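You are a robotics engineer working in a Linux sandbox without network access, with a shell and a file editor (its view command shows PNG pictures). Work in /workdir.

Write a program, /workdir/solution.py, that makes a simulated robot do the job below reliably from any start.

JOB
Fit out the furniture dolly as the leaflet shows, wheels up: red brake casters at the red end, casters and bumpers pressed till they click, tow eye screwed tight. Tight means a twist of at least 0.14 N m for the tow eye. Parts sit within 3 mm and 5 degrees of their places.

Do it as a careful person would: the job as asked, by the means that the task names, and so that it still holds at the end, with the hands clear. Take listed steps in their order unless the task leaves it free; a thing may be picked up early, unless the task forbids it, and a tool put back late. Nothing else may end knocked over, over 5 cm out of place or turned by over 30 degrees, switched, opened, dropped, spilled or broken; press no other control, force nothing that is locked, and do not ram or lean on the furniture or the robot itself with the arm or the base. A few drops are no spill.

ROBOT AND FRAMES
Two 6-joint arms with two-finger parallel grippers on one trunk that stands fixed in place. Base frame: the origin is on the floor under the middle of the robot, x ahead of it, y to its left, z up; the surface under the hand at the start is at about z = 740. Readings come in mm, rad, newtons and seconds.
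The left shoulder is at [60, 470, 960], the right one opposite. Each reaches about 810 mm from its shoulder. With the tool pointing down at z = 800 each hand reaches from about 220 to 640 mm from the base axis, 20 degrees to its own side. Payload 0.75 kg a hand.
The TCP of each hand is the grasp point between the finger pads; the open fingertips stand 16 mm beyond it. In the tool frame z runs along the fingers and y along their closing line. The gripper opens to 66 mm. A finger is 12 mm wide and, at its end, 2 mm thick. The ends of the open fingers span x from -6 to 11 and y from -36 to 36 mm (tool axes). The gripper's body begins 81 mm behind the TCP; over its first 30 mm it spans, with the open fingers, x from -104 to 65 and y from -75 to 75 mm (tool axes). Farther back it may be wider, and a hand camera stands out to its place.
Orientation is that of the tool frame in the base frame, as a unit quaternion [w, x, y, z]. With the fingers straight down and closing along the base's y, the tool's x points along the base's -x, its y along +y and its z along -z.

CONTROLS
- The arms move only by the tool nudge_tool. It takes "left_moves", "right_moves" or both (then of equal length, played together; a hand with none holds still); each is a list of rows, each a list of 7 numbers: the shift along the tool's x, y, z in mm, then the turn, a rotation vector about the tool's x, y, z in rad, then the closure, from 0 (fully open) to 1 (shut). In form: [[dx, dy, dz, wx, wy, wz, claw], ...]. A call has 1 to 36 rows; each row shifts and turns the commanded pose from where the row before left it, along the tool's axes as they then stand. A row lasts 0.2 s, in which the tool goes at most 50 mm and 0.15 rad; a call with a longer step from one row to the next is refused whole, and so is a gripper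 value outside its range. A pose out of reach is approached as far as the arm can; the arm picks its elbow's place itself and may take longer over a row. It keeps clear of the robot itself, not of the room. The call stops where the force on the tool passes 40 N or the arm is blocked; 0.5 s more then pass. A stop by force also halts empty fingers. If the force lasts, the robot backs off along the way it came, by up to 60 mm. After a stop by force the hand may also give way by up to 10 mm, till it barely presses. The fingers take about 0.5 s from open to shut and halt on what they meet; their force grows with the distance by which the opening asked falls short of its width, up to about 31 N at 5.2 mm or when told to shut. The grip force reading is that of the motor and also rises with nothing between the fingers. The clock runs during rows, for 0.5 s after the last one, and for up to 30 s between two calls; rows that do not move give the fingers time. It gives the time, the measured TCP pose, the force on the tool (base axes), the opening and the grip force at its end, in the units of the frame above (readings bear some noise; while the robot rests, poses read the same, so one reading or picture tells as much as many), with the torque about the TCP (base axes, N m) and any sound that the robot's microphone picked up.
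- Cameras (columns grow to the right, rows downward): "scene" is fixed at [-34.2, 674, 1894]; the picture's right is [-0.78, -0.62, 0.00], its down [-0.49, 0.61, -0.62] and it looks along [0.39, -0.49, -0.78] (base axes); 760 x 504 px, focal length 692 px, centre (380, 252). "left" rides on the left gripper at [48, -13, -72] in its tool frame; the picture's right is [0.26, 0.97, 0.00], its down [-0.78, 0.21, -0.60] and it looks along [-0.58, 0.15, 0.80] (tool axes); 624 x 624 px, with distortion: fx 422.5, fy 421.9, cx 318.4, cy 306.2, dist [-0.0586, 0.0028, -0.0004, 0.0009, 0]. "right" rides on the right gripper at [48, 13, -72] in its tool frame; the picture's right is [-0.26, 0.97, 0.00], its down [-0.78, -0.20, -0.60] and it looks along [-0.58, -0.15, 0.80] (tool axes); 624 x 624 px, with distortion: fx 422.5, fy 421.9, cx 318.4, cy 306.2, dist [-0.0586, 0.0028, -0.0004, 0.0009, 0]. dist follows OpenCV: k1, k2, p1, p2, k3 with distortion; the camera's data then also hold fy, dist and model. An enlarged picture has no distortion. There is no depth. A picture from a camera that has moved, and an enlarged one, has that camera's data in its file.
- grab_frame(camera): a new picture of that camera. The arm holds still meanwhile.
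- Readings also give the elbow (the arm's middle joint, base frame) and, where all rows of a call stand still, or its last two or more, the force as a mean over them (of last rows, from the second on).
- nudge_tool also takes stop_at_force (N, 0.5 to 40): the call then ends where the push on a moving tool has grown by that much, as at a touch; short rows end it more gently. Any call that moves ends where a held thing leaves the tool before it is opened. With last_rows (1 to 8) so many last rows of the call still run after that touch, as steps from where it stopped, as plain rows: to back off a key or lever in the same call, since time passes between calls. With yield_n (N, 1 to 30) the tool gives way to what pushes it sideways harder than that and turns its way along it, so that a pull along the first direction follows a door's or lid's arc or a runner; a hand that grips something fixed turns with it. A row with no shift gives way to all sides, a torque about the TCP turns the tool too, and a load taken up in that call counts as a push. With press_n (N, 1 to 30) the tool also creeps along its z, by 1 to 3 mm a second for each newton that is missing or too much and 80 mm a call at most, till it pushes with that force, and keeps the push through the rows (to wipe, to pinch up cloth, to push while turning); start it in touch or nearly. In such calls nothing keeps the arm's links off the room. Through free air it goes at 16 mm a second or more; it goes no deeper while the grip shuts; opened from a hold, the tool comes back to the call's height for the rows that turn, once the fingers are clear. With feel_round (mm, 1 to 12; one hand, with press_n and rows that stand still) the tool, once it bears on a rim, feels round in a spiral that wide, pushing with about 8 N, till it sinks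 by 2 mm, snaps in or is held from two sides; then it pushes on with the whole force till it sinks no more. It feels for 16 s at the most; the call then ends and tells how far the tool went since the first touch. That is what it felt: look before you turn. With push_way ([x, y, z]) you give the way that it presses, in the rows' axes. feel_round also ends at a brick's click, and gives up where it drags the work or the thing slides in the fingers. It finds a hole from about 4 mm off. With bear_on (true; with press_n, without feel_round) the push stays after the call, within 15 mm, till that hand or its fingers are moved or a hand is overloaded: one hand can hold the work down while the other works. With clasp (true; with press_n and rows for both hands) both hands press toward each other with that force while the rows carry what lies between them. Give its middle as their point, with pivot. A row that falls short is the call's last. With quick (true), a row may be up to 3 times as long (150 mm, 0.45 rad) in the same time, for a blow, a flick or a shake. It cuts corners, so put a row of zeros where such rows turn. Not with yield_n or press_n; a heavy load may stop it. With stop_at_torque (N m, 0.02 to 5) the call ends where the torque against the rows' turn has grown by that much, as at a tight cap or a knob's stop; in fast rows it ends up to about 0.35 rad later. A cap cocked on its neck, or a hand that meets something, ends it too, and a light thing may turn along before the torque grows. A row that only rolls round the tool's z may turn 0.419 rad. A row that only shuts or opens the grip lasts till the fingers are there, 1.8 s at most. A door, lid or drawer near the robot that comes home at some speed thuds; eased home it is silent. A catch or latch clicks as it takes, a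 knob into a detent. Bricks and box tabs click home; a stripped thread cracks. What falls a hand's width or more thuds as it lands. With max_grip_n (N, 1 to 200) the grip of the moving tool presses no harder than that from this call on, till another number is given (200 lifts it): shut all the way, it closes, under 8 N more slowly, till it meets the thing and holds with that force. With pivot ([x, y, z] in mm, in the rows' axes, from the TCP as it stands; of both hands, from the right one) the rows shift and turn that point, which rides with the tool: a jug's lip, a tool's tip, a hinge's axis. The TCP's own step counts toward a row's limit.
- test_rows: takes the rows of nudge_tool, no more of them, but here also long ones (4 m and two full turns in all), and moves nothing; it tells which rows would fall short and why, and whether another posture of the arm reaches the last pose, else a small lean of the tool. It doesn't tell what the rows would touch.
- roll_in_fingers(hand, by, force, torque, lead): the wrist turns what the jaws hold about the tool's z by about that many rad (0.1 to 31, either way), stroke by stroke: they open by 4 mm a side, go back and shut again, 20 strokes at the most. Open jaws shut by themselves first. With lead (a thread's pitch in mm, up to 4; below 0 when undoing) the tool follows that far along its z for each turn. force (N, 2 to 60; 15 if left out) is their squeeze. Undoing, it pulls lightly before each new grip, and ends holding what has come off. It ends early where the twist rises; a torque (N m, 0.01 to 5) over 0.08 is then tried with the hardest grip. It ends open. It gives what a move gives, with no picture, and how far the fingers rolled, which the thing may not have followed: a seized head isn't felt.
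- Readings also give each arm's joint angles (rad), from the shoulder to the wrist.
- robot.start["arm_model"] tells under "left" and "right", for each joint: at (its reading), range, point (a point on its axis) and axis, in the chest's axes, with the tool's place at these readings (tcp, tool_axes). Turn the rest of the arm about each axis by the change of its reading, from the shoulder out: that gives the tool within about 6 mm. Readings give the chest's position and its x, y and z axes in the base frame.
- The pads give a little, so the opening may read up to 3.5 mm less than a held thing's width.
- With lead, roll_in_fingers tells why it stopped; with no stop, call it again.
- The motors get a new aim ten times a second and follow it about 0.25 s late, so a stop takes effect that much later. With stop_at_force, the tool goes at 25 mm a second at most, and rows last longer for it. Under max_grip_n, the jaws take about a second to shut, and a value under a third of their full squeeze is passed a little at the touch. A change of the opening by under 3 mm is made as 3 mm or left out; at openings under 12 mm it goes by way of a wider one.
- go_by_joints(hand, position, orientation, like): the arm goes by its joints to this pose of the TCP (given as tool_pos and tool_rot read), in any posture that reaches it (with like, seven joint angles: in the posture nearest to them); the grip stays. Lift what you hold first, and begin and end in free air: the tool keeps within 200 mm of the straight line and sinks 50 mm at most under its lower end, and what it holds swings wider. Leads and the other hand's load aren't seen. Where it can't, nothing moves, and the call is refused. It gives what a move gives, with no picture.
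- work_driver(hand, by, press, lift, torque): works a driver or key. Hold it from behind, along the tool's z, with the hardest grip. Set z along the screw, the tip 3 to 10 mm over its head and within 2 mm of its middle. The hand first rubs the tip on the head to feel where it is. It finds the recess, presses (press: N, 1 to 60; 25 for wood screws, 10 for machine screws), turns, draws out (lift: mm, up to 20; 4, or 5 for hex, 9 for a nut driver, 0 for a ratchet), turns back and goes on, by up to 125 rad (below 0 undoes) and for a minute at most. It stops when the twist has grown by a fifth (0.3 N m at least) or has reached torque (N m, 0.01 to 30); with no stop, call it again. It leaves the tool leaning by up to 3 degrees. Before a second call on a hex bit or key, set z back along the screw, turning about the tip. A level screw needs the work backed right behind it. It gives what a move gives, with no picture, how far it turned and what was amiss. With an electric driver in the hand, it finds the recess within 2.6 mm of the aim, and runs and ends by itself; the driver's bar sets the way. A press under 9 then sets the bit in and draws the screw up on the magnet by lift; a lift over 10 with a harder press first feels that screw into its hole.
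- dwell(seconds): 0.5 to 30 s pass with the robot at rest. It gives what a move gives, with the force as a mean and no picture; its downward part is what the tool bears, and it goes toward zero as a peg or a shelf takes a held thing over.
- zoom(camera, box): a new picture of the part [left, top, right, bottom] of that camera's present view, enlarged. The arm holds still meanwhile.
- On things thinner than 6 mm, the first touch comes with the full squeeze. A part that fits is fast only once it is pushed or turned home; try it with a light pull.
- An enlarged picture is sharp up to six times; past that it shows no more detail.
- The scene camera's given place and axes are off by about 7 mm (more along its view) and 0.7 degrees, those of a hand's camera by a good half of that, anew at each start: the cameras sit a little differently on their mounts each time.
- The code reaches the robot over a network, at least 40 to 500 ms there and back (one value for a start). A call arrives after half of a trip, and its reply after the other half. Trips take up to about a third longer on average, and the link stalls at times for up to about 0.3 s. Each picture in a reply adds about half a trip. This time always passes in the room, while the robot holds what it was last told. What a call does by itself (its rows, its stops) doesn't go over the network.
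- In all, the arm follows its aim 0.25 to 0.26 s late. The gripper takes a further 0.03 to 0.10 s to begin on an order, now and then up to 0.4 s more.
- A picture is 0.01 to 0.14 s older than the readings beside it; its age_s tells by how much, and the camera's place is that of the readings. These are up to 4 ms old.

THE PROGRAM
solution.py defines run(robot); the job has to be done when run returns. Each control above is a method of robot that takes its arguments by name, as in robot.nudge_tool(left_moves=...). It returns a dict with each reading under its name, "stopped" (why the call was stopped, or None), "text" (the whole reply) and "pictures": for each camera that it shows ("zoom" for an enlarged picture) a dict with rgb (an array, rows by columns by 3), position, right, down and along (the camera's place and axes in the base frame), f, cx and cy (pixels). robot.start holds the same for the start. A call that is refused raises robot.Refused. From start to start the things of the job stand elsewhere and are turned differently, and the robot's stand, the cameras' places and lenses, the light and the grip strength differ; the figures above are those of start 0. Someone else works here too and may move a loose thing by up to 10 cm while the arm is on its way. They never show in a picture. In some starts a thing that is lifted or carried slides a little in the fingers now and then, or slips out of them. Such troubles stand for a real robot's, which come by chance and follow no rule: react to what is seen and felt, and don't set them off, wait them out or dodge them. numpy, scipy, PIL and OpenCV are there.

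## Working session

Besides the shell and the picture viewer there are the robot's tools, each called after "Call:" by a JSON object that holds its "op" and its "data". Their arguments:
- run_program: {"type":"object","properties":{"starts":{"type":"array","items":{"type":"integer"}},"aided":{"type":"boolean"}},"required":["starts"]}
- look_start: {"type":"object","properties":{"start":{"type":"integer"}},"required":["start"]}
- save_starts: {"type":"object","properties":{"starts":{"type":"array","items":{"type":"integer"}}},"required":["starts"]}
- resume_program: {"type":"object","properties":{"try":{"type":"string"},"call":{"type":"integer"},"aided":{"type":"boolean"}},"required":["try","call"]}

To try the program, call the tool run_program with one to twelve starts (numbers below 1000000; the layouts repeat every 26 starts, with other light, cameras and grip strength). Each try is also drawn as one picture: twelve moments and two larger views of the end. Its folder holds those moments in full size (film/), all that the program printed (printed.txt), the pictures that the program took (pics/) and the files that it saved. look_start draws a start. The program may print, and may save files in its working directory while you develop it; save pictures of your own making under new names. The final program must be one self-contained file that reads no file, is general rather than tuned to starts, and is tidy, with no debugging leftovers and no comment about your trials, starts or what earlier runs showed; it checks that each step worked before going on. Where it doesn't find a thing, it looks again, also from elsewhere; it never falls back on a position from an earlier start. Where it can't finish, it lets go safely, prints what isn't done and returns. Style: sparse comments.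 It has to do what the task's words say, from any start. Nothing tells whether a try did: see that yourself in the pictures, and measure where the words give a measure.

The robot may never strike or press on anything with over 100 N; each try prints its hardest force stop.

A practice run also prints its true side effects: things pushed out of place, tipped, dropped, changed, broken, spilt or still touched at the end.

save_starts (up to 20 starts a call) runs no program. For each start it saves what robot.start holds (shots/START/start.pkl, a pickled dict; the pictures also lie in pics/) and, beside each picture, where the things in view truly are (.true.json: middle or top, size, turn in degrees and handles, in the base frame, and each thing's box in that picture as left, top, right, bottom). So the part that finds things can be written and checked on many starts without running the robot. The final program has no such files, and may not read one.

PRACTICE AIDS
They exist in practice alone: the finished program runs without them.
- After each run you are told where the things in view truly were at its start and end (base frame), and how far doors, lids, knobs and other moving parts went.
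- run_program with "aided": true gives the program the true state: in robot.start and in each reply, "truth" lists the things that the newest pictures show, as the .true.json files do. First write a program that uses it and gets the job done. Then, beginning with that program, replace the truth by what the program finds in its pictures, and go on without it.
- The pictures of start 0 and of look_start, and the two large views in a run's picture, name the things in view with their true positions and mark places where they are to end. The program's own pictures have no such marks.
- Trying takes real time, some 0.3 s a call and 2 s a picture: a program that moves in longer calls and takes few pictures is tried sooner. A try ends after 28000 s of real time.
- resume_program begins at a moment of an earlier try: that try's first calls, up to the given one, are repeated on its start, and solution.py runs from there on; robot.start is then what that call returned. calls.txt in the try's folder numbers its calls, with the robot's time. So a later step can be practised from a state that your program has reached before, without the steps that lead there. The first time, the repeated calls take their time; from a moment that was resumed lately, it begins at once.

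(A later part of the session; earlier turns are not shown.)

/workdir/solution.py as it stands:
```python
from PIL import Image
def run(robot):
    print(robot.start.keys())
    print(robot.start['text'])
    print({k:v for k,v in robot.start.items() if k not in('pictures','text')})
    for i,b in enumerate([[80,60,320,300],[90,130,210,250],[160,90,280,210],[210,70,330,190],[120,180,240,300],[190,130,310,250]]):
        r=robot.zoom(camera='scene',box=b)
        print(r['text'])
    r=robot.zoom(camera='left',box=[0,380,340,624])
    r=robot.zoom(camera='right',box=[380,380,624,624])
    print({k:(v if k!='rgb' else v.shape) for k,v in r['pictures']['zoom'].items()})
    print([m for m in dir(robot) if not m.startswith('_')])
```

View /tmp/a.png

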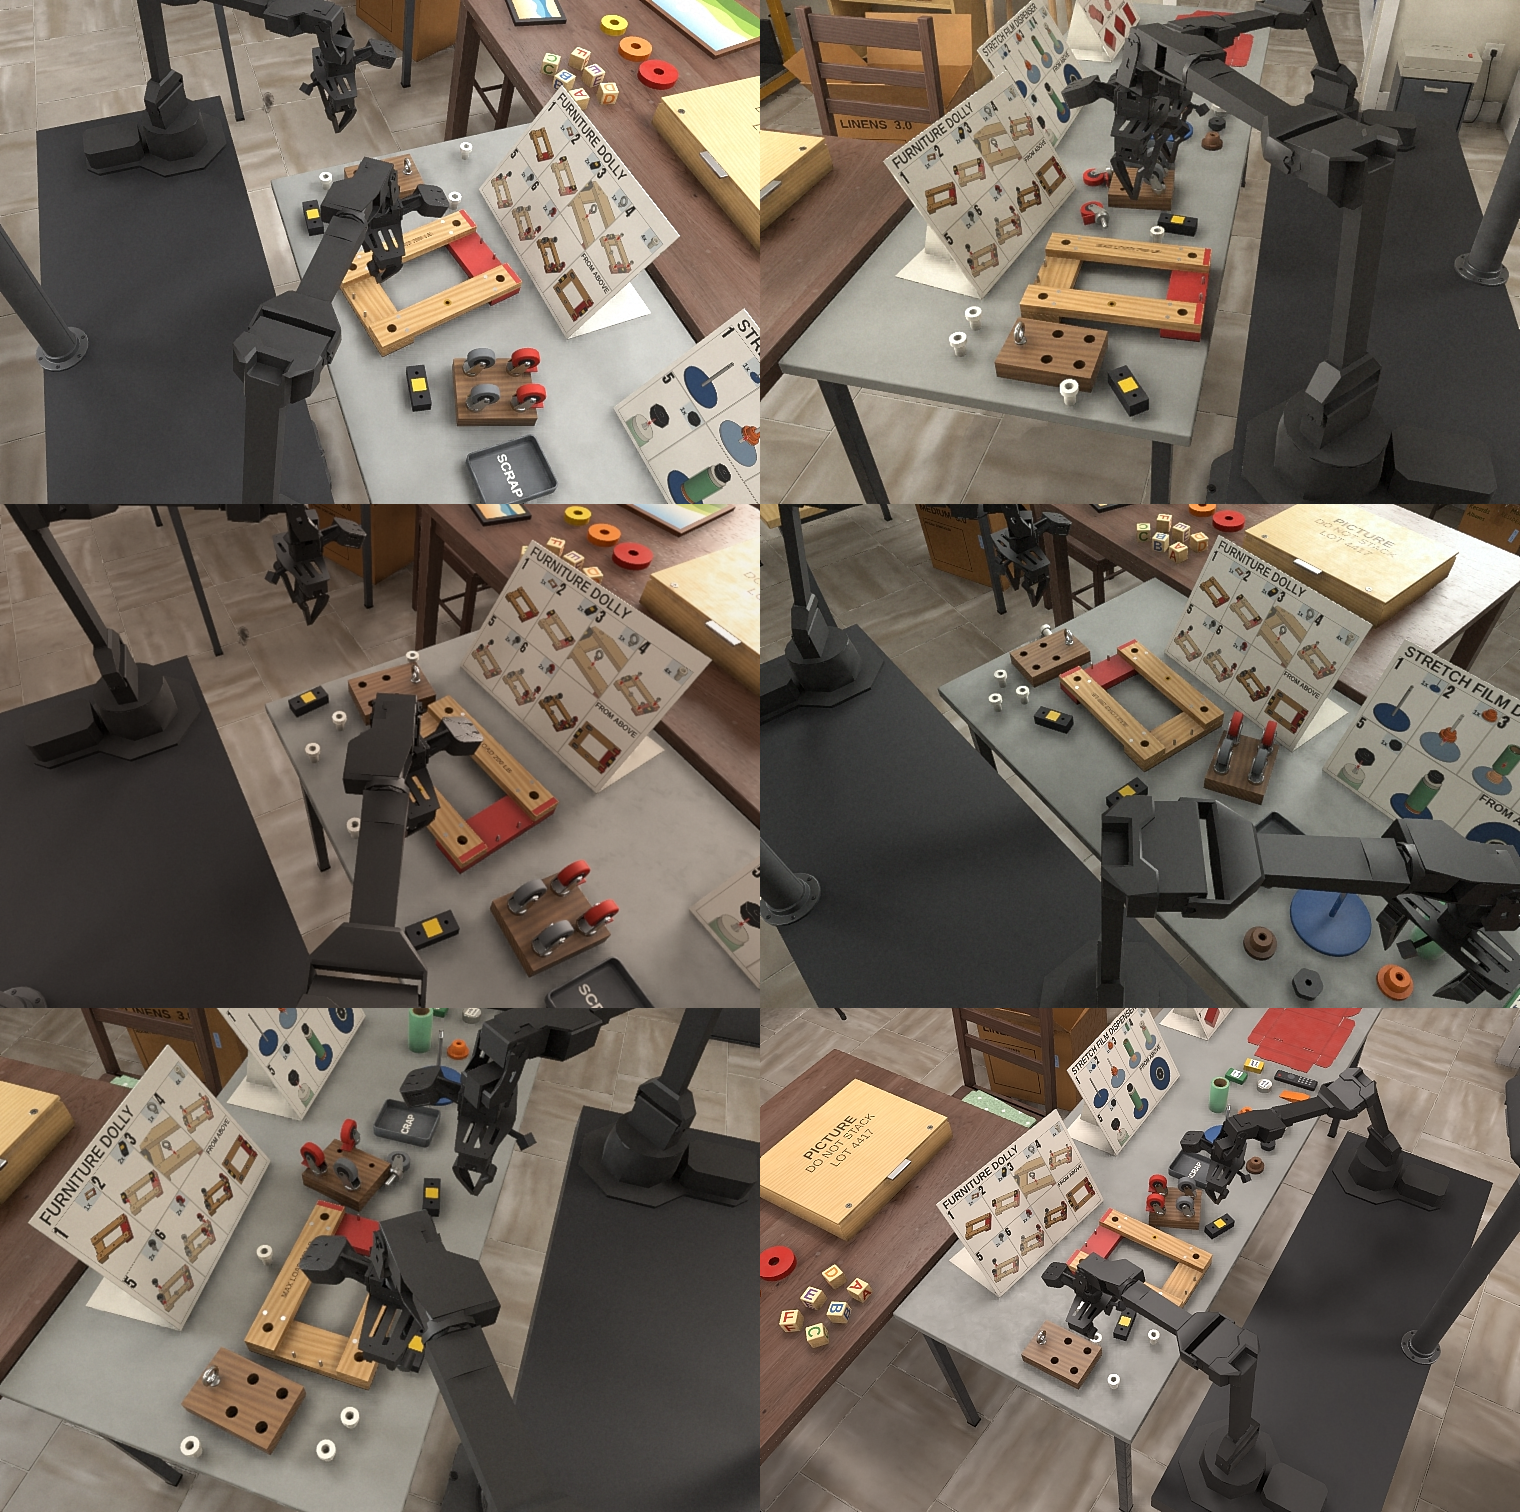

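```bash
cd /workdir; python3 -c "
from PIL import Image
W=Image.new('RGB',(760*2,504*3))
for k in range(6): W.paste(Image.open(f'shots/{k+7}/pics/000_scene.png'),(k%2*760,k//2*504))
W.save('/tmp/a.png')
import pickle
for s in range(13):
    d=pickle.load(open(f'shots/{s}/start.pkl','rb'))
    print(s,d['left_tool_pos'],d['left_tool_rot'],d['right_tool_pos'],d['right_tool_rot'],d['chest position'],d['chest axes'][0],d['pictures']['scene']['position'],d['pictures']['scene']['f'],d['pictures']['left']['f'],d['pictures']['left'].get('dist'),d['arm_model']['left']['point'][1],d['arm_model']['right']['point'][1])
print(d['pictures']['left'].keys())
"
```

```text
0 [301.3, 186.4, 1078.5] [-0.002, 0.0, 1.0, 0.004] [278.7, -80.0, 1082.0] [-0.003, 0.0, 1.0, -0.005] [-0.1, -0.1, 959.9] [1.0, 0.0004, 0.0] [ -34.2  674.  1894. ] 692.4 422.5 [-0.0586  0.0028 -0.0004  0.0009  0.    ] [60.0, 470.0, 0.0] [60.0, -470.0, 0.0]
1 [359.0, 215.5, 1051.3] [-0.005, 0.0, 1.0, 0.004] [338.4, -102.6, 1006.9] [-0.003, -0.001, 1.0, -0.005] [0.0, 0.1, 960.0] [1.0, 0.0004, 0.0] [ 121.5 -756.5 1921. ] 692.4 422.5 [-0.0586  0.0028 -0.0004  0.0009  0.    ] [60.0, 470.0, 0.0] [60.0, -470.0, 0.0]
2 [357.3, 218.2, 1072.9] [-0.004, 0.0, 1.0, 0.004] [351.3, -38.8, 990.2] [-0.004, -0.001, 1.0, -0.006] [0.1, -0.0, 960.2] [1.0, 0.0, 0.0] [ 180.9 1059.3 1594.2] 692.4 422.5 [-0.0586  0.0028 -0.0004  0.0009  0.    ] [60.0, 470.0, 0.0] [60.0, -470.0, 0.0]
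3 [387.8, 414.9, 1012.7] [-0.004, 0.0, 1.0, 0.002] [353.0, -6.9, 964.5] [-0.003, -0.002, 1.0, -0.007] [0.2, -0.0, 960.0] [1.0, 0.0004, 0.0] [ 160.1 -367.7 1628.3] 553.6 422.5 [-0.0586  0.0028 -0.0004  0.0009  0.    ] [60.0, 470.0, 0.0] [60.0, -470.0, 0.0]
4 [431.1, 242.4, 994.7] [-0.004, 0.0, 1.0, 0.004] [335.3, -706.8, 1010.0] [-0.015, 0.001, 1.0, 0.012] [-0.1, 0.1, 960.0] [1.0, 0.0, 0.0] [ -88.2 -671.7 1686.9] 587.0 422.5 [-0.0586  0.0028 -0.0004  0.0009  0.    ] [60.0, 470.0, 0.0] [60.0, -470.0, 0.0]
5 [337.4, 107.3, 1026.1] [-0.004, 0.001, 1.0, 0.007] [316.0, -159.7, 1052.6] [-0.003, -0.001, 1.0, -0.004] [-0.0, 0.1, 960.0] [1.0, 0.0, 0.0] [ 261.9  395.4 1638.7] 567.7 422.5 [-0.0586  0.0028 -0.0004  0.0009  0.    ] [60.0, 470.0, 0.0] [60.0, -470.0, 0.0]
6 [429.6, 378.0, 990.1] [-0.005, 0.0, 1.0, 0.002] [348.5, -61.6, 1028.6] [-0.005, -0.002, 1.0, -0.005] [-0.0, -0.1, 960.1] [1.0, 0.0, 0.0] [-7.0000e-01  9.8470e+02  2.2486e+03] 692.4 422.5 [-0.0586  0.0028 -0.0004  0.0009  0.    ] [60.0, 470.0, 0.0] [60.0, -470.0, 0.0]
7 [359.8, 213.1, 987.8] [-0.003, 0.001, 1.0, 0.003] [335.2, -114.0, 1005.4] [-0.004, -0.001, 1.0, -0.005] [-0.1, -0.0, 960.0] [1.0, 0.0, 0.0] [ 152.8  549.9 1606.1] 561.5 422.5 [-0.0586  0.0028 -0.0004  0.0009  0.    ] [60.0, 470.0, 0.0] [60.0, -470.0, 0.0]
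8 [411.4, 279.9, 1048.4] [-0.004, 0.001, 1.0, 0.003] [368.7, -662.4, 1036.2] [-0.016, 0.0, 1.0, 0.008] [-0.1, -0.1, 959.9] [1.0, 0.0, 0.0] [  54.1 -809.7 1581.5] 572.5 422.5 [-0.0586  0.0028 -0.0004  0.0009  0.    ] [60.0, 470.0, 0.0] [60.0, -470.0, 0.0]
9 [262.4, 124.2, 1093.1] [-0.004, 0.0, 1.0, 0.004] [274.2, -95.0, 1062.2] [-0.003, 0.0, 1.0, -0.006] [-0.2, -0.1, 960.0] [1.0, 0.0004, 0.0] [ 324.2 -568.7 1533. ] 595.8 422.5 [-0.0586  0.0028 -0.0004  0.0009  0.    ] [60.0, 470.0, 0.0] [60.0, -470.0, 0.0]
10 [275.4, 91.0, 1069.5] [-0.002, 0.001, 1.0, 0.004] [265.0, -116.6, 1073.7] [-0.003, -0.001, 1.0, -0.004] [0.1, -0.2, 959.8] [1.0, 0.0, 0.0] [ 106.8  594.6 1879.4] 692.4 422.5 [-0.0586  0.0028 -0.0004  0.0009  0.    ] [60.0, 470.0, 0.0] [60.0, -470.0, 0.0]
11 [350.2, 274.3, 1000.1] [-0.004, 0.001, 1.0, 0.002] [353.7, 5.0, 962.5] [-0.004, -0.001, 1.0, -0.008] [0.1, -0.3, 960.1] [1.0, 0.0004, 0.0] [ 286.7  643.6 1686.1] 616.8 422.5 [-0.0586  0.0028 -0.0004  0.0009  0.    ] [60.0, 470.0, 0.0] [60.0, -470.0, 0.0]
12 [315.7, 160.5, 1075.2] [-0.004, 0.0, 1.0, 0.004] [275.4, -90.5, 1054.5] [-0.003, 0.0, 1.0, -0.005] [0.0, -0.1, 960.2] [1.0, 0.0004, 0.0] [ 309.4 -621.2 1557.6] 572.1 422.5 [-0.0586  0.0028 -0.0004  0.0009  0.    ] [60.0, 470.0, 0.0] [60.0, -470.0, 0.0]
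dict_keys(['position', 'right', 'down', 'along', 'f', 'cx', 'cy', 'fy', 'dist', 'model', 'age_s', 'rgb'])
```

View /tmp/a.png

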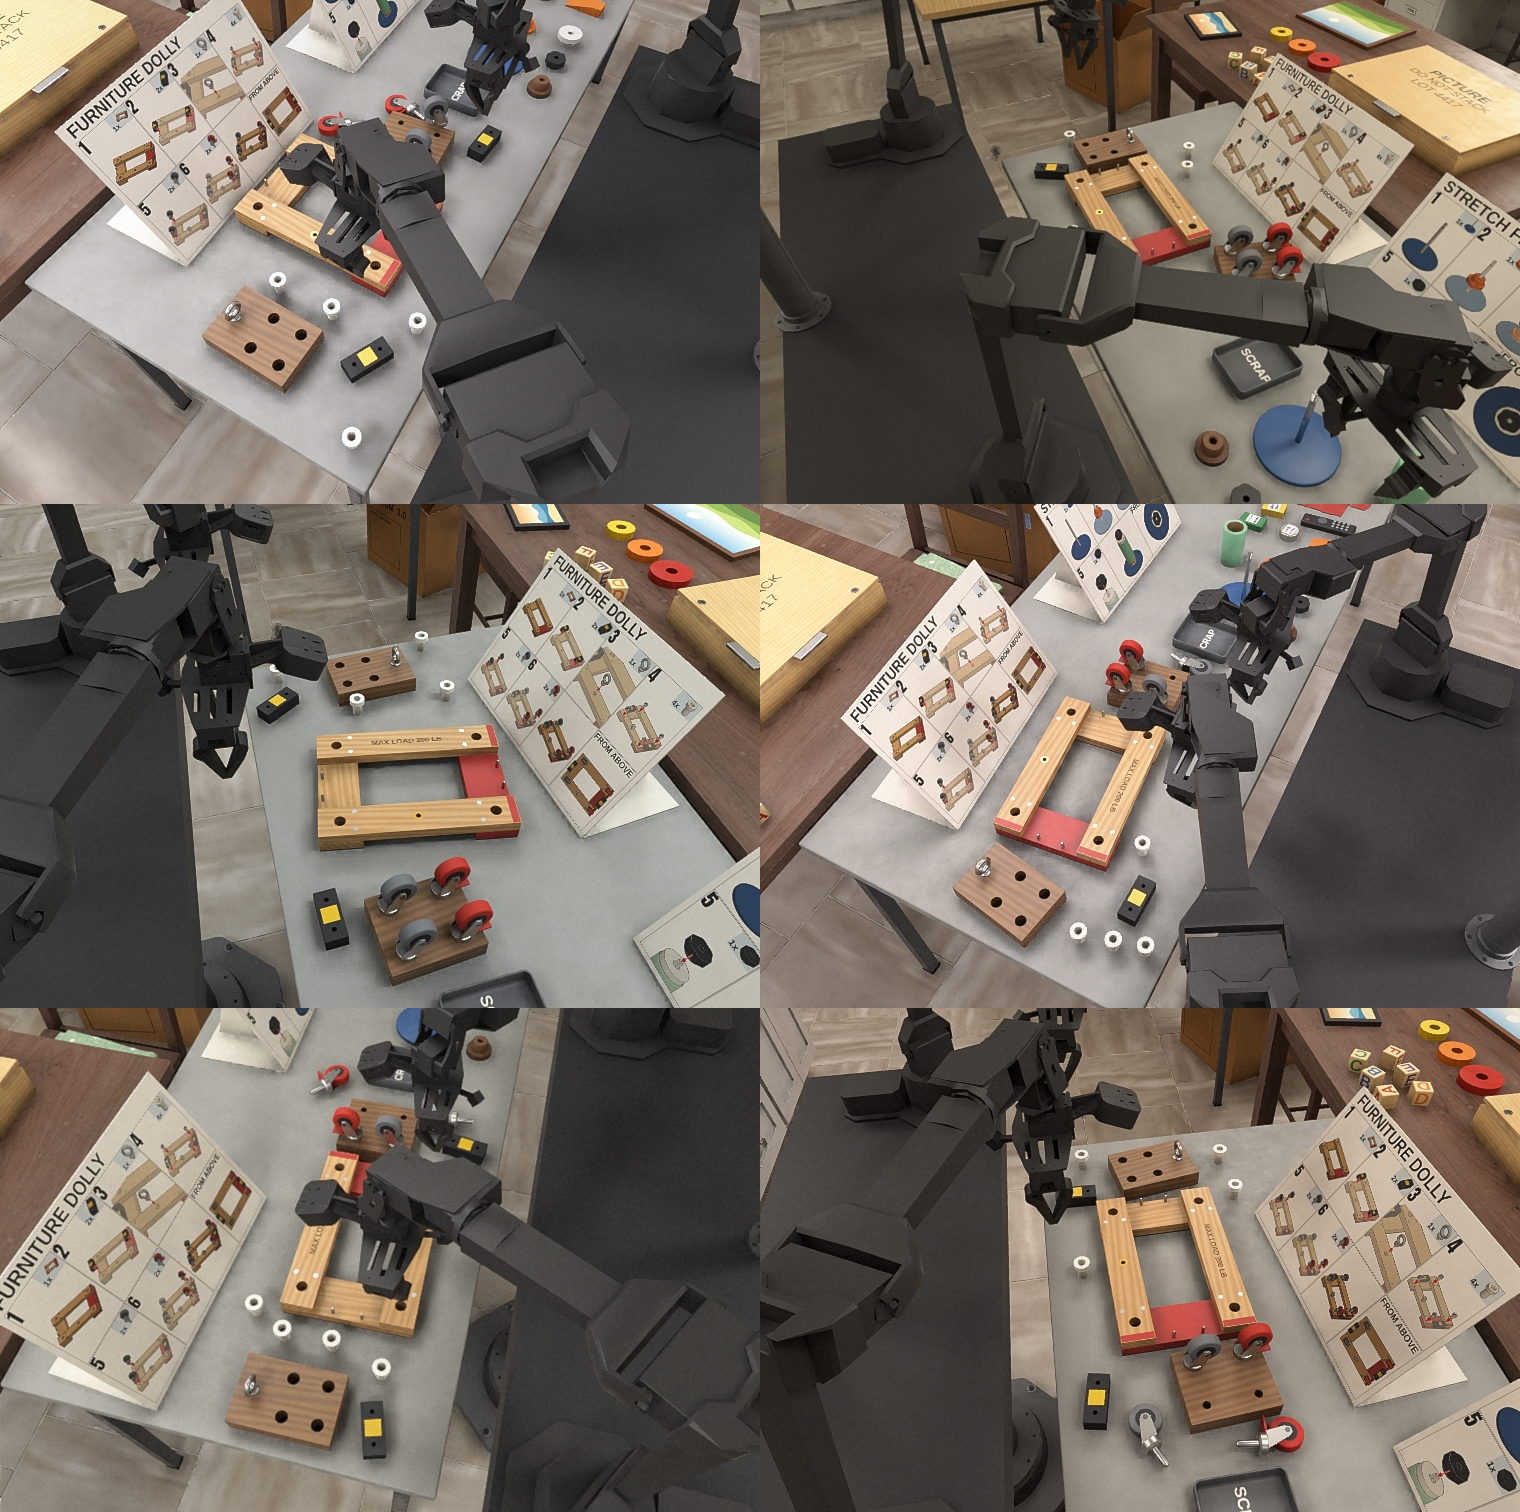

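```bash
cd /workdir; cat > tools/reach.py <<'E'
import json,numpy as np
S={'L':np.array([60,470]),'R':np.array([60,-470])}
for s in range(13):
    T={}
    for c in('scene','left','right'):
        for t in json.load(open(f'shots/{s}/pics/000_{c}.true.json'))['things']:
            T[(t['name'],tuple(t['centre']))]=t
    f=[t for t in T.values() if t['name']=='dolly frame'][0]
    a=np.radians(f['yaw']);R=np.array([[np.cos(a),-np.sin(a)],[np.sin(a),np.cos(a)]]);c=np.array(f['centre'][:2])
    d=lambda p:'%d/%d'%tuple(np.linalg.norm(p-S[k]) for k in 'LR')
    print(s,'holes',[d(c+R@[x,y]) for x in(-130,130) for y in(-85,85)],'bump',[d(c+R@[x,0]) for x in(-143,143)],'eye',d(c+R@[0,-85]))
    print('    ',{n:[d(np.array(t['centre'][:2])) for t in T.values() if n in t['name'] and 'block' not in t['name']] for n in('bushing','bumper','tow',' caster')})
E
python3 tools/reach.py
```

```text
0 holes ['638/529', '505/668', '811/722', '711/830'] bump ['561/589', '768/784'] eye 718/619
     {'bushing': ['640/1047', '361/879', '445/722', '559/810'], 'bumper': ['360/796', '711/408'], 'tow': ['551/914'], ' caster': ['776/479', '911/475', '800/566', '866/553']}
1 holes ['652/477', '493/600', '773/697', '645/786'] bump ['567/526', '716/749'] eye 703/582
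     {'bushing': ['627/855', '658/1018', '331/848', '393/757'], 'bumper': ['338/746', '765/408'], 'tow': ['514/896'], ' caster': ['819/490', '866/441', '888/554', '932/512']}
2 holes ['568/810', '678/688', '381/673', '531/521'] bump ['629/756', '448/590'] eye 466/733
     {'bushing': ['391/917', '610/972', '633/920', '633/511'], 'bumper': ['321/854', '674/442'], 'tow': ['519/896'], ' caster': ['780/429', '846/400', '751/582', '908/515']}
3 holes ['449/814', '594/924', '640/622', '749/759'] bump ['513/877', '701/681'] eye 537/713
     {'bushing': ['321/812', '456/635', '567/1071', '370/891'], 'bumper': ['318/963', '658/470'], 'tow': ['547/1002'], ' caster': ['759/549', '814/508', '818/621', '870/585']}
4 holes ['812/675', '694/547', '669/855', '519/758'] bump ['760/600', '587/814'] eye 733/759
     {'bushing': ['349/817', '401/747', '344/743', '498/969'], 'bumper': ['478/661', '691/437'], 'tow': ['525/895'], ' caster': ['855/528', '924/534', '870/618', '939/623']}
5 holes ['552/639', '677/749', '767/451', '861/597'] bump ['603/701', '822/515'] eye 655/537
     {'bushing': ['595/924', '828/716', '450/765', '476/706'], 'bumper': ['560/541', '881/382'], 'tow': ['653/855'], ' caster': ['918/542', '952/457', '985/620', '1036/561']}
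6 holes ['584/546', '452/693', '759/724', '662/841'] bump ['507/612', '718/789'] eye 664/628
     {'bushing': ['382/772', '556/889', '340/922', '449/895'], 'bumper': ['454/805', '705/439'], 'tow': ['541/1007'], ' caster': ['732/518', '801/503', '754/605', '821/592']}
7 holes ['695/843', '791/732', '484/687', '615/544'] bump ['750/795', '539/607'] eye 584/758
     {'bushing': ['247/889', '444/787', '534/845', '376/688'], 'bumper': ['344/787', '787/374'], 'tow': ['520/931'], ' caster': ['723/512', '817/466', '860/660', '870/530']}
8 holes ['399/760', '544/841', '594/531', '699/643'] bump ['463/808', '653/574'] eye 489/642
     {'bushing': ['659/944', '648/863', '367/963'], 'bumper': ['316/835'], 'tow': ['513/939'], ' caster': ['794/614', '832/560', '872/672', '906/624']}
9 holes ['603/555', '498/711', '808/710', '733/838'] bump ['536/627', '778/780'] eye 701/624
     {'bushing': ['624/1071', '493/840', '661/938', '318/903'], 'bumper': ['340/820', '708/418'], 'tow': ['559/967'], ' caster': ['762/472', '825/439', '805/551', '865/521']}
10 holes ['833/662', '742/512', '646/804', '524/686'] bump ['796/579', '573/752'] eye 734/725
     {'bushing': ['388/799', '350/765', '507/619', '323/734'], 'bumper': ['412/684', '769/346'], 'tow': ['574/882'], ' caster': ['831/483', '949/437', '874/566', '935/547']}
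11 holes ['378/758', '520/841', '582/530', '682/643'] bump ['439/807', '639/574'] eye 473/641
     {'bushing': ['562/910', '331/853', '422/864', '496/904'], 'bumper': ['295/935', '663/412'], 'tow': ['484/1001'], ' caster': ['690/529', '735/390', '743/596', '910/606']}
12 holes ['455/682', '582/777', '671/469', '763/598'] bump ['507/737', '724/522'] eye 558/570
     {'bushing': ['588/935', '509/550', '635/852', '313/827'], 'bumper': ['357/727', '739/340'], 'tow': ['506/876'], ' caster': ['780/478', '836/351', '824/557', '921/493']}
```

```bash
cd /workdir; mkdir -p exp; cat > exp/base.py <<'E'
import numpy as np, pickle, cv2
from scipy.spatial.transform import Rotation as Rot
np.set_printoptions(precision=1,suppress=True,linewidth=200)
def qR(q): return Rot.from_quat([q[1],q[2],q[3],q[0]]).as_matrix()
def Rq(R):
    x,y,z,w=Rot.from_matrix(R).as_quat(); return [w,x,y,z]
def rv(v): return Rot.from_rotvec(v).as_matrix()
def log(R): return Rot.from_matrix(R).as_rotvec()
DOWN=np.diag([-1.,1,-1])
def ori(yaw,tilt=0): return rv([0,0,np.radians(yaw)])@rv([0,-np.radians(tilt),0])@DOWN
class X:
    def __init__(s,robot):
        s.r=robot; s.last=robot.start; s.log=[]
        s.cmd={h:s.pose(h) for h in('left','right')}; s.claw={'left':0,'right':0}
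        s.rec('start',robot.start)
    def pose(s,h): return np.array(s.last[h+'_tool_pos']),qR(s.last[h+'_tool_rot'])
    def rec(s,tag,r):
        if 'left_tool_pos' in r: s.last=r
        d={k:v for k,v in r.items() if k!='pictures'}
        d['pics']={k:{a:b for a,b in v.items() if a!='rgb'} for k,v in r.get('pictures',{}).items()}
        d['tag']=tag; d['cmd']=dict(s.cmd)
        s.log.append(d); pickle.dump(s.log,open('log.pkl','wb')); return r
    def go(s,h,p,R=None,claw=None,v=30,w=.12,still=0,quiet=False,**kw):
        p=np.array(p,float); p0,R0=s.cmd[h]
        if R is None: R=R0
        if claw is not None: s.claw[h]=claw
        a=log(R0.T@R); n=int(max(1,np.ceil(np.linalg.norm(p-p0)/v),np.ceil(np.linalg.norm(a)/w)))
        rows=[]
        for i in range(n):
            Ri=R0@rv(a*i/n); rows.append([*map(float,Ri.T@(p-p0)/n),*map(float,a/n),s.claw[h]])
        rows+=[[0,0,0,0,0,0,s.claw[h]]]*still
        s.cmd[h]=(p,R)
        for k in range(0,len(rows),36):
            r=s.rec('go',s.r.nudge_tool(**{h+'_moves':rows[k:k+36]},**kw))
        q,Q=s.pose(h)
        if not quiet: print(h,'t',r['t'],'cmd',p,'err',q-p,np.degrees(log(Q@R.T)),'F',r[h+'_contact_force'],'w',r[h+'_grip_width'],r['stopped'],list(r.get('pictures',{})))
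        return r
    def pic(s,c): return s.rec('pic '+c,s.r.grab_frame(camera=c))
    def zoom(s,c,b): return s.rec('zoom '+c,s.r.zoom(camera=c,box=[int(x) for x in b]))
    def zoom_at(s,P,half):
        c=s.r.start['pictures']['scene']; d=np.array(P)-c['position']
        u=c['cx']+c['f']*d@c['right']/(d@c['along']); v=c['cy']+c['f']*d@c['down']/(d@c['along'])
        return s.zoom('scene',[max(0,u-half*1.5),max(0,v-half),min(760,u+half*1.5),min(504,v+half)])
E
cat exp/base.py - > solution.py <<'E'
def run(robot):
    import os,sys; print(os.getcwd(),os.listdir('.'),os.path.exists('/workdir/exp'),os.cpu_count())
    x=X(robot)
    r=x.go('left',[330,400,1000],ori(0)); print(r['text'])
    x.go('right',[330,-450,1000],ori(0))
    x.pic('scene')
    x.zoom_at([458,9,760],90)
    x.zoom_at([371,-307,756],42)
    x.zoom_at([531,-322,756],42)
    x.zoom_at([500,-200,790],42)
    x.zoom_at([526,272,790],42)
    for h,sg in(('left',1),('right',-1)):
        for p,yaw,t in [([330,60,950],0,0),([400,100,950],0,-10),([430,150,900],-45,0),([430,150,900],-90,0),([500,150,900],-90,0),([400,100,870],-135,0),([400,100,870],-20,15),([500,0,900],-45,25),([350,0,870],45,0),([380,150,830],-45,0)]:
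            p=[p[0],p[1]*sg,p[2]]
            x.go(h,p,ori(yaw*sg,t),still=2); x.pic(h)
        for d in ([0,0,0],[1,0,0],[1,0,0],[1,0,0],[1,0,0],[1,0,0],[1,0,0],[-1,0,0],[-1,0,0],[-1,0,0],[-1,0,0],[-1,0,0],[-1,0,0],[0,0,2],[0,0,2],[0,0,2],[0,0,2],[0,0,2],[0,0,-2],[0,0,-2],[0,0,-2],[0,0,-2]):
            x.go(h,x.cmd[h][0]+d)
        x.go(h,[330,400*sg,1000],ori(0))
        for c in (0.25,0.5,0.75,1,0):
            x.go(h,x.cmd[h][0],claw=c,still=3); x.pic(h)
E
```

```text
(no output)
```

Call:
{"op": "run_program", "data": {"starts": [12], "aided": true}}

```text
start 12: the program ran to its end; ended at 157 s after 114 calls; force stops 0; side effects: none; picture: runs/003_start12/film.png
truly, at the start (base frame, mm): dolly frame middle [458.0, 9.0, 760.0], turned -89.0 degrees; caster bushing middle [617.0, 281.0, 759.0], turned 86.0 degrees; caster bushing middle [304.0, 23.0, 759.0], turned 29.0 degrees; caster bushing middle [621.0, 172.0, 759.0], turned 42.0 degrees; caster bushing middle [331.0, 312.0, 759.0], turned 151.0 degrees; plain caster middle [456.0, -202.0, 784.0], turned 4.0 degrees; plain caster middle [371.0, -307.0, 756.0], turned 25.0 degrees; brake caster middle [546.0, -196.0, 784.0], turned 4.0 degrees; brake caster middle [531.0, -322.0, 754.0], turned 82.0 degrees; end bumper middle [309.0, 214.0, 753.0], turned -92.0 degrees; end bumper middle [301.0, -229.0, 753.0], turned -11.0 degrees; tow eye middle [526.0, 272.0, 789.0], turned -80.0 degrees; caster wheel middle [468.0, -201.0, 817.0], turned to 0.0 degrees (shut 0.0, open 360.0); caster wheel middle [368.0, -272.0, 753.0], turned to 7.0 degrees (shut 0.0, open 360.0); bushing block middle [472.0, 263.0, 757.0], turned -80.0 degrees; caster wheel middle [548.0, -196.0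, 817.0], turned to 0.0 degrees (shut 0.0, open 360.0)
truly, at the end (base frame, mm): dolly frame middle [458.0, 9.0, 760.0], turned -89.0 degrees; caster bushing middle [617.0, 281.0, 759.0], turned 86.0 degrees; caster bushing middle [304.0, 23.0, 759.0], turned 29.0 degrees; caster bushing middle [621.0, 172.0, 759.0], turned 42.0 degrees; caster bushing middle [331.0, 312.0, 759.0], turned 151.0 degrees; plain caster middle [456.0, -202.0, 784.0], turned 4.0 degrees; plain caster middle [371.0, -307.0, 756.0], turned 25.0 degrees; brake caster middle [546.0, -196.0, 784.0], turned 4.0 degrees; brake caster middle [531.0, -322.0, 754.0], turned 82.0 degrees; end bumper middle [309.0, 214.0, 753.0], turned -92.0 degrees; end bumper middle [301.0, -229.0, 753.0], turned -11.0 degrees; tow eye middle [526.0, 272.0, 789.0], turned -80.0 degrees; worn brake middle [330.0, -525.0, 756.0], turned 90.0 degrees; caster wheel middle [368.0, -272.0, 753.0], turned to 7.0 degrees (shut 0.0, open 360.0); scrap tray middle [480.0, -422.0, 754.0], turned -90.0 degrees; caster wheel middle [468.0, -201.0, 817.0], turned to 0.0 degrees (shut 0.0, open 360.0)
truly, parts that move: caster wheel turns from 0 (shut) to 360 (open) degrees: 0 at the start, 0 to 0 on the way, 0 at the end; caster wheel turns from 0 (shut) to 360 (open) degrees: 7 at the start, 7 to 7 on the way, 7 at the end; caster wheel turns from 0 (shut) to 360 (open) degrees: 0 at the start, 0 to 0 on the way, 0 at the end; caster wheel turns from 0 (shut) to 360 (open) degrees: 7 at the start, 7 to 7 on the way, 7 at the end; caster wheel turns from 0 (shut) to 360 (open) degrees: -0 at the start, -0 to -0 on the way, -0 at the end
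0.  830.] err [-4.2  0.1 -9. ] [-0.7  0.8 -0.2] F [-4.1, -2.9, -3.7] w 66.0 None []
right t 125.8 cmd [ 386. -150.  830.] err [-4.5  0.5 -8.3] [-0.7  0.7 -0.2] F [-3.1, -2.9, -2.9] w 66.0 None []
right t 126.9 cmd [ 385. -150.  830.] err [-2.4  1.2 -7.1] [-0.5  0.7 -0.2] F [-1.9, -1.7, -2.7] w 66.0 None []
right t 128.0 cmd [ 384. -150.  830.] err [-1.3  1.2 -6.9] [-0.5  0.7 -0.2] F [3.8, 4.4, -0.5] w 66.0 None []
right t 129.0 cmd [ 383. -150.  830.] err [-0.7  0.9 -7.2] [-0.6  0.8 -0.2] F [5.6, 5.8, -0.7] w 66.0 None []
right t 130.0 cmd [ 382. -150.  830.] err [-1.6  0.4 -8.3] [-0.7  0.8 -0.1] F [6.9, 5.4, -1.6] w 66.0 None []
right t 131.2 cmd [ 381. -150.  830.] err [-0.8  0.4 -8.2] [-0.7  0.8 -0.1] F [5.9, 5.3, -2.5] w 66.0 None []
right t 132.2 cmd [ 380. -150.  830.] err [-0.8  0.  -8.8] [-0.8  0.9 -0.1] F [6.6, 7.3, -2.8] w 66.0 None []
right t 133.3 cmd [ 380. -150.  832.] err [ -1.7   0.1 -11.3] [-0.9  1.  -0.1] F [7.3, 7.0, -3.5] w 66.0 None []
right t 134.3 cmd [ 380. -150.  834.] err [ -1.9  -0.1 -11.9] [-0.9  1.  -0.1] F [6.7, 6.1, -4.2] w 66.0 None []
right t 135.4 cmd [ 380. -150.  836.] err [ -2.6  -0.3 -13.8] [-1.   1.2 -0.1] F [4.3, 3.5, -5.3] w 66.0 None []
right t 136.4 cmd [ 380. -150.  838.] err [ -3.1  -0.6 -13.4] [-1.   1.2 -0.1] F [3.2, 2.6, -5.4] w 66.0 None []
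right t 137.6 cmd [ 380. -150.  840.] err [ -3.8  -1.1 -14.5] [-1.2  1.4 -0.1] F [0.8, 0.5, -5.6] w 66.0 None []
right t 138.6 cmd [ 380. -150.  838.] err [ -3.6  -0.4 -10.9] [-1.   1.3 -0.1] F [1.4, 2.5, -2.8] w 66.0 None []
right t 139.7 cmd [ 380. -150.  836.] err [-2.8  0.  -8.9] [-0.8  1.  -0.1] F [1.6, 2.6, -3.4] w 66.0 None []
right t 140.8 cmd [ 380. -150.  834.] err [-2.2  0.7 -6.7] [-0.6  0.9 -0.1] F [4.1, 4.3, -1.7] w 66.0 None []
right t 141.9 cmd [ 380. -150.  832.] err [-1.7  1.1 -4.7] [-0.4  0.7 -0.1] F [3.6, 3.7, -0.4] w 66.0 None []
right t 144.9 cmd [ 330. -400. 1000.] err [ 0.   5.  -4.8] [0.6 0.8 0.5] F [5.9, 2.1, -0.7] w 66.0 None []
right t 146.8 cmd [ 330. -400. 1000.] err [-0.5  3.8 -4.1] [0.6 0.7 0.1] F [8.1, 2.5, 1.4] w 50.0 None []
right t 148.9 cmd [ 330. -400. 1000.] err [-1.  3. -4.] [0.5 0.8 0. ] F [3.0, 1.5, -1.3] w 33.0 None []
right t 151.3 cmd [ 330. -400. 1000.] err [-1.2  2.8 -4. ] [0.5 0.8 0.1] F [6.9, 1.4, 1.2] w 17.1 None []
right t 153.8 cmd [ 330. -400. 1000.] err [-1.4  2.6 -4.1] [0.5 0.8 0.1] F [6.1, 1.0, 1.9] w 0.0 None []
right t 156.4 cmd [ 330. -400. 1000.] err [-1.6  2.5 -4.1] [0.5 0.8 0.1] F [7.8, 1.6, 1.7] w 65.5 None []
```

```bash
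cd /workdir; head -62 runs/003_start12/printed.txt | cut -c1-200; ls runs/003_start12 runs/003_start12/pics | tr '\n' ' '
cat > tools/mont.py <<'E'
import sys
from PIL import Image, ImageDraw
# mont.py cols scale files...
cols=int(sys.argv[1]); sc=float(sys.argv[2]); ims=[Image.open(f).convert('RGB') for f in sys.argv[3:]]
ims=[i.resize((int(i.width*sc),int(i.height*sc)),Image.LANCZOS) for i in ims]
w=max(i.width for i in ims);h=max(i.height for i in ims)
W=Image.new('RGB',(w*cols,h*((len(ims)+cols-1)//cols)))
for k,i in enumerate(ims):
    ImageDraw.Draw(i).text((3,3),sys.argv[3+k].split('/')[-1],fill=(0,255,255)); W.paste(i,(k%cols*w,k//cols*h))
W.save('/tmp/a.png')
E
python3 tools/mont.py 2 1 runs/003_start12/pics/00[2-6]_zoom.png
```

```text
/workdir/runs/003_start12 ['.link', 'solution.py', 'printed.txt', 'pics'] True 2
left t 2.5 cmd [ 330.  400. 1000.] err [ 0.3 -3.6 -3.8] [-0.1  1.  -0.1] F [9.3, -2.7, 3.1] w 66.0 None []
t: 2.5
left_tool_pos: [330.3, 396.4, 996.2]
left_tool_rot: [-0.009, 0.001, 1.0, -0.001]
left_contact_force: [9.3, -2.7, 3.1]
left_torque: [0.13, 0.26, -0.02]
left_grip_width: 66.0
left_grip_force: 0.1
left_joint angles: [0.26, -0.223, 0.0, 2.028, 0.007, 1.353, 0.257]
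left_elbow: [51.9, 472.0, 1266.1]
right_tool_pos: [275.3, -90.6, 1054.8]
right_tool_rot: [-0.003, 0.0, 1.0, -0.005]
right_contact_force: [-2.2, -4.6, -1.4]
right_torque: [0.16, -0.05, -0.01]
right_grip_width: 66.0
right_grip_force: 0.1
right_joint angles: [1.054, 0.279, 0.0, 1.216, 0.0, 1.658, 1.054]
right_elbow: [128.8, -348.1, 1232.0]
left joints allow a turn about the tool's z of: [3.316, -2.793]
chest position: [0.0, -0.1, 960.2]
chest axes: [[1.0, 0.0, 0.0], [0.0, 1.0, 0.0], [0.0, 0.0, 1.0]]
right t 6.0 cmd [ 330. -450. 1000.] err [-0.4  2.2 -2.4] [0.5 0.6 0. ] F [7.9, 0.0, 2.3] w 66.0 None []
left t 12.5 cmd [330.  60. 950.] err [-0.6  0.9  3.2] [-0.2 -0.1  0.1] F [-7.7, 13.0, -3.7] w 66.0 None []
left t 14.9 cmd [400. 100. 950.] err [-1.5 -0.3  2.1] [-0.2 -0.1 -0.2] F [-11.7, 12.2, -3.6] w 66.0 None []
left t 18.0 cmd [430. 150. 900.] err [ -2.1  -1.5 -15. ] [1.  1.3 0.1] F [11.5, -11.9, -1.3] w 66.0 None []
left t 21.2 cmd [430. 150. 900.] err [ -2.2  -0.3 -14.2] [ 1.   1.3 -0.2] F [9.7, -9.0, -1.4] w 66.0 None []
left t 23.5 cmd [500. 150. 900.] err [-1.7 -0.7  3. ] [-0.2 -0.1  0.2] F [-14.9, 10.2, -2.7] w 66.0 None []
left t 26.7 cmd [400. 100. 870.] err [ -0.2   1.4 -14.3] [1.4 1.2 0.3] F [11.0, -11.9, -1.7] w 66.0 None []
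left t 31.8 cmd [400. 100. 870.] err [ -0.7   1.9 -13.8] [1.2 1.1 0. ] F [7.4, -8.8, -2.8] w 66.0 None []
left t 34.5 cmd [500.   0. 900.] err [-2.2 -0.6  3.8] [-0.3  0.1  0.1] F [-13.8, 14.2, -2.6] w 66.0 None []
left t 39.1 cmd [350.   0. 870.] err [ 3.2 -0.  -6.8] [ 0.5  0.2 -0.2] F [5.5, -8.9, 0.3] w 66.0 None []
left t 43.6 cmd [380. 150. 830.] err [ -1.    1.9 -12.9] [1.1 1.1 0.1] F [9.1, -9.4, -3.5] w 66.0 None []
left t 45.2 cmd [380. 150. 830.] err [ -1.2   2.  -12.8] [1.1 1.1 0.1] F [8.1, -8.4, -3.7] w 66.0 None []
left t 46.3 cmd [381. 150. 830.] err [ -2.2   2.1 -12.6] [1.1 1.1 0.1] F [6.4, -6.8, -4.3] w 66.0 None []
left t 47.4 cmd [382. 150. 830.] err [ -3.2   2.1 -12.4] [1.  0.9 0.1] F [4.4, -3.5, -4.9] w 66.0 None []
left t 48.5 cmd [383. 150. 830.] err [ -4.4   2.6 -12.1] [ 1.1  1.1 -0. ] F [-1.1, 1.7, -4.2] w 66.0 None []
left t 49.5 cmd [384. 150. 830.] err [ -3.9   2.5 -11.5] [ 1.   0.9 -0. ] F [-3.6, 2.8, -4.3] w 66.0 None []
left t 50.6 cmd [385. 150. 830.] err [ -4.3   2.2 -10.6] [ 0.9  0.9 -0. ] F [-3.0, 2.6, -4.2] w 66.0 None []
left t 51.7 cmd [386. 150. 830.] err [-4.7  2.1 -9.9] [ 0.9  0.9 -0. ] F [-3.4, 2.5, -4.1] w 66.0 None []
left t 52.7 cmd [385. 150. 830.] err [-3.4  1.9 -9.5] [ 0.9  0.9 -0. ] F [-3.4, 3.3, -3.8] w 66.0 None []
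left t 53.8 cmd [384. 150. 830.] err [-2.2  1.7 -9.1] [ 0.8  0.8 -0. ] F [0.7, -1.5, -3.3] w 66.0 None []
left t 54.9 cmd [383. 150. 830.] err [-1.4  1.2 -8.9] [ 0.8  0.8 -0. ] F [5.8, -3.9, -2.8] w 66.0 None []
left t 55.9 cmd [382. 150. 830.] err [-0.9  1.  -8.7] [ 0.8  0.8 -0. ] F [4.1, -3.4, -2.5] w 66.0 None []
left t 57.0 cmd [381. 150. 830.] err [-0.6  0.1 -8.8] [ 0.8  0.8 -0. ] F [6.6, -7.5, -1.9] w 66.0 None []
left t 58.0 cmd [380. 150. 830.] err [-0.7  1.  -9.7] [ 0.9  0.9 -0. ] F [9.5, -8.1, -1.9] w 66.0 None []
left t 59.1 cmd [380. 150. 832.] err [ -0.9   1.1 -11.7] [ 0.9  0.9 -0. ] F [8.3, -7.5, -4.9] w 66.0 None []
left t 60.1 cmd [380. 150. 834.] err [ -1.5   1.7 -13.5] [ 1.   0.9 -0. ] F [4.0, -3.8, -5.6] w 66.0 None []
left t 61.1 cmd [380. 150. 836.] err [ -2.    1.9 -13.6] [ 1.   0.9 -0. ] F [4.4, -4.9, -6.1] w 66.0 None []
left t 62.2 cmd [380. 150. 838.] err [ -2.6   2.7 -15.4] [ 1.2  1.2 -0. ] F [1.9, -1.4, -6.5] w 66.0 None []
left t 63.2 cmd [380. 150. 840.] err [ -2.2   2.3 -14.6] [ 1.1  1.2 -0. ] F [3.2, -3.5, -4.5] w 66.0 None []
left t 64.2 cmd [380. 150. 838.] err [ -2.2   2.3 -12.3] [ 1.1  1.2 -0. ] F [4.4, -3.5, -4.2] w 66.0 None []
left t 65.3 cmd [380. 150. 836.] err [ -2.3   2.2 -10. ] [ 1.1  1.1 -0. ] F [4.0, -4.3, -3.2] w 66.0 None []
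left t 66.4 cmd [380. 150. 834.] err [-1.6  1.6 -7.9] [ 0.9  0.9 -0. ] F [4.1, -3.4, -1.6] w 66.0 None []
left t 67.5 cmd [380. 150. 832.] err [-1.1  1.1 -5.7] [ 0.7  0.8 -0. ] F [0.5, 0.3, -1.3] w 66.0 None []
left t 70.6 cmd [ 330.  400. 1000.] err [ 0.2 -2.6 -7.3] [-0.5  1.  -0.2] F [5.2, -2.4, -2.9] w 66.0 None []
left t 72.7 cmd [ 330.  400. 1000.] err [-0.4 -1.3 -6.2] [-0.5  0.9  0. ] F [8.0, -2.0, 0.9] w 50.0 None []
left t 75.0 cmd [ 330.  400. 1000.] err [-0.8 -1.2 -5.9] [-0.5  1.   0. ] F [3.6, -0.2, -2.0] w 33.0 None []
left t 77.3 cmd [ 330.  400. 1000.] err [-0.8 -1.1 -5.7] [-0.5  1.   0. ] F [3.3, -0.5, -2.0] w 17.1 None []
left t 79.6 cmd [ 330.  400. 1000.] err [-0.7 -1.  -5.5] [-0.5  0.9  0. ] F [3.7, -0.4, -2.0] w 0.0 None []
left t 82.2 cmd [ 330.  400. 1000.] err [-0.7 -0.8 -5.2] [-0.5  0.9  0. ] F [3.7, -0.3, -1.9] w 65.8 None []
right t 86.7 cmd [330. -60. 950.] err [ 0.  -0.4  2.9] [ 0.2 -0.2  0. ] F [-6.7, -11.1, -2.8] w 66.0 None []
runs/003_start12: calls.txt film film.png log.pkl pics printed.txt solution.py  runs/003_start12/pics: 000_left.json 000_left.png 000_right.json 000_right.png 000_scene.json 000_scene.png 004_scene.json 004_scene.png 005_zoom.json 005_zoom.png 006_zoom.json 006_zoom.png 007_zoom.json 007_zoom.png 008_zoom.json 008_zoom.png 009_zoom.json 009_zoom.png 012_left.json 012_left.png 014_left.json 014_left.png 017_left.json 017_left.png 019_left.json 019_left.png 022_left.json 022_left.png 024_left.json 024_left.png 027_left.json 027_left.png 029_left.json 029_left.png 032_left.json 032_left.png 034_left.json 034_left.png 065_left.json 065_left.png 067_left.json 067_left.png 069_left.json 069_left.png 072_left.json 072_left.png 074_left.json 074_left.png 077_right.json 077_right.png 079_right.json 079_right.png 082_right.json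 082_right.png 084_right.json 084_right.png 087_right.json 087_right.png 089_right.json 089_right.png 092_right.json 092_right.png 094_right.json 094_right.png 097_right.json 097_right.png 099_right.json 099_right.png 128_right.json 128_right.png 131_right.json 131_right.png 133_right.json 133_right.png 135_right.json 135_right.png 137_right.json 137_right.png 
```

View /tmp/a.png

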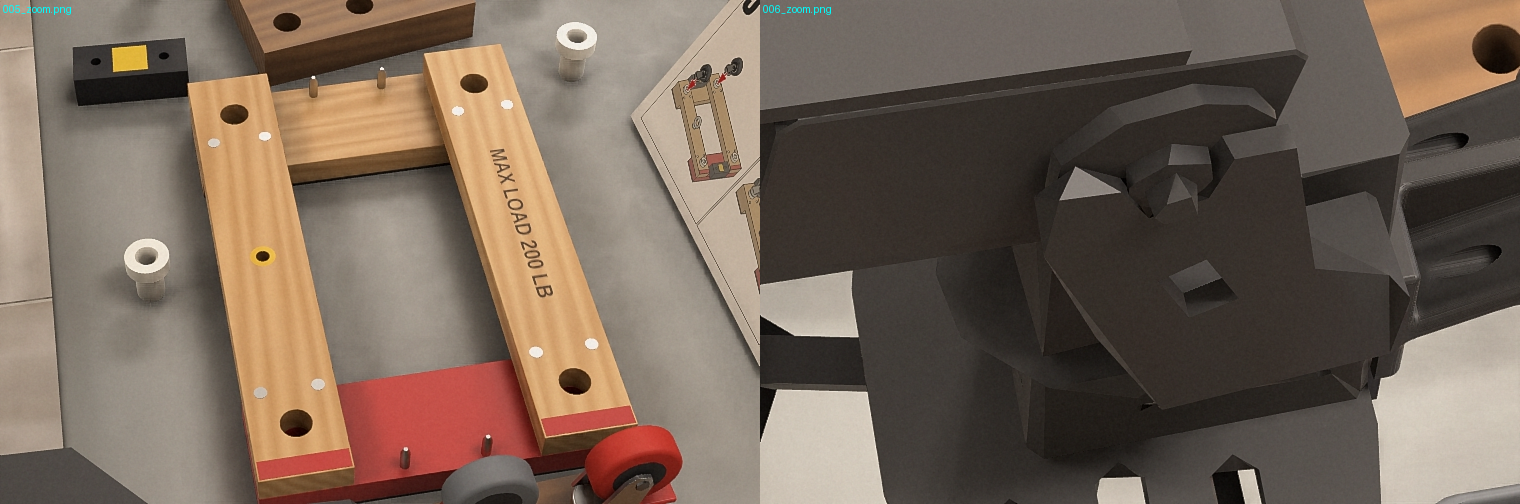

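```bash
cd /workdir; P=runs/003_start12/pics; python3 tools/mont.py 3 0.8 $P/0{12,17,22,24,29,34}_left.png $P/0{65,69,72}_left.png
```

```text
(no output)
```

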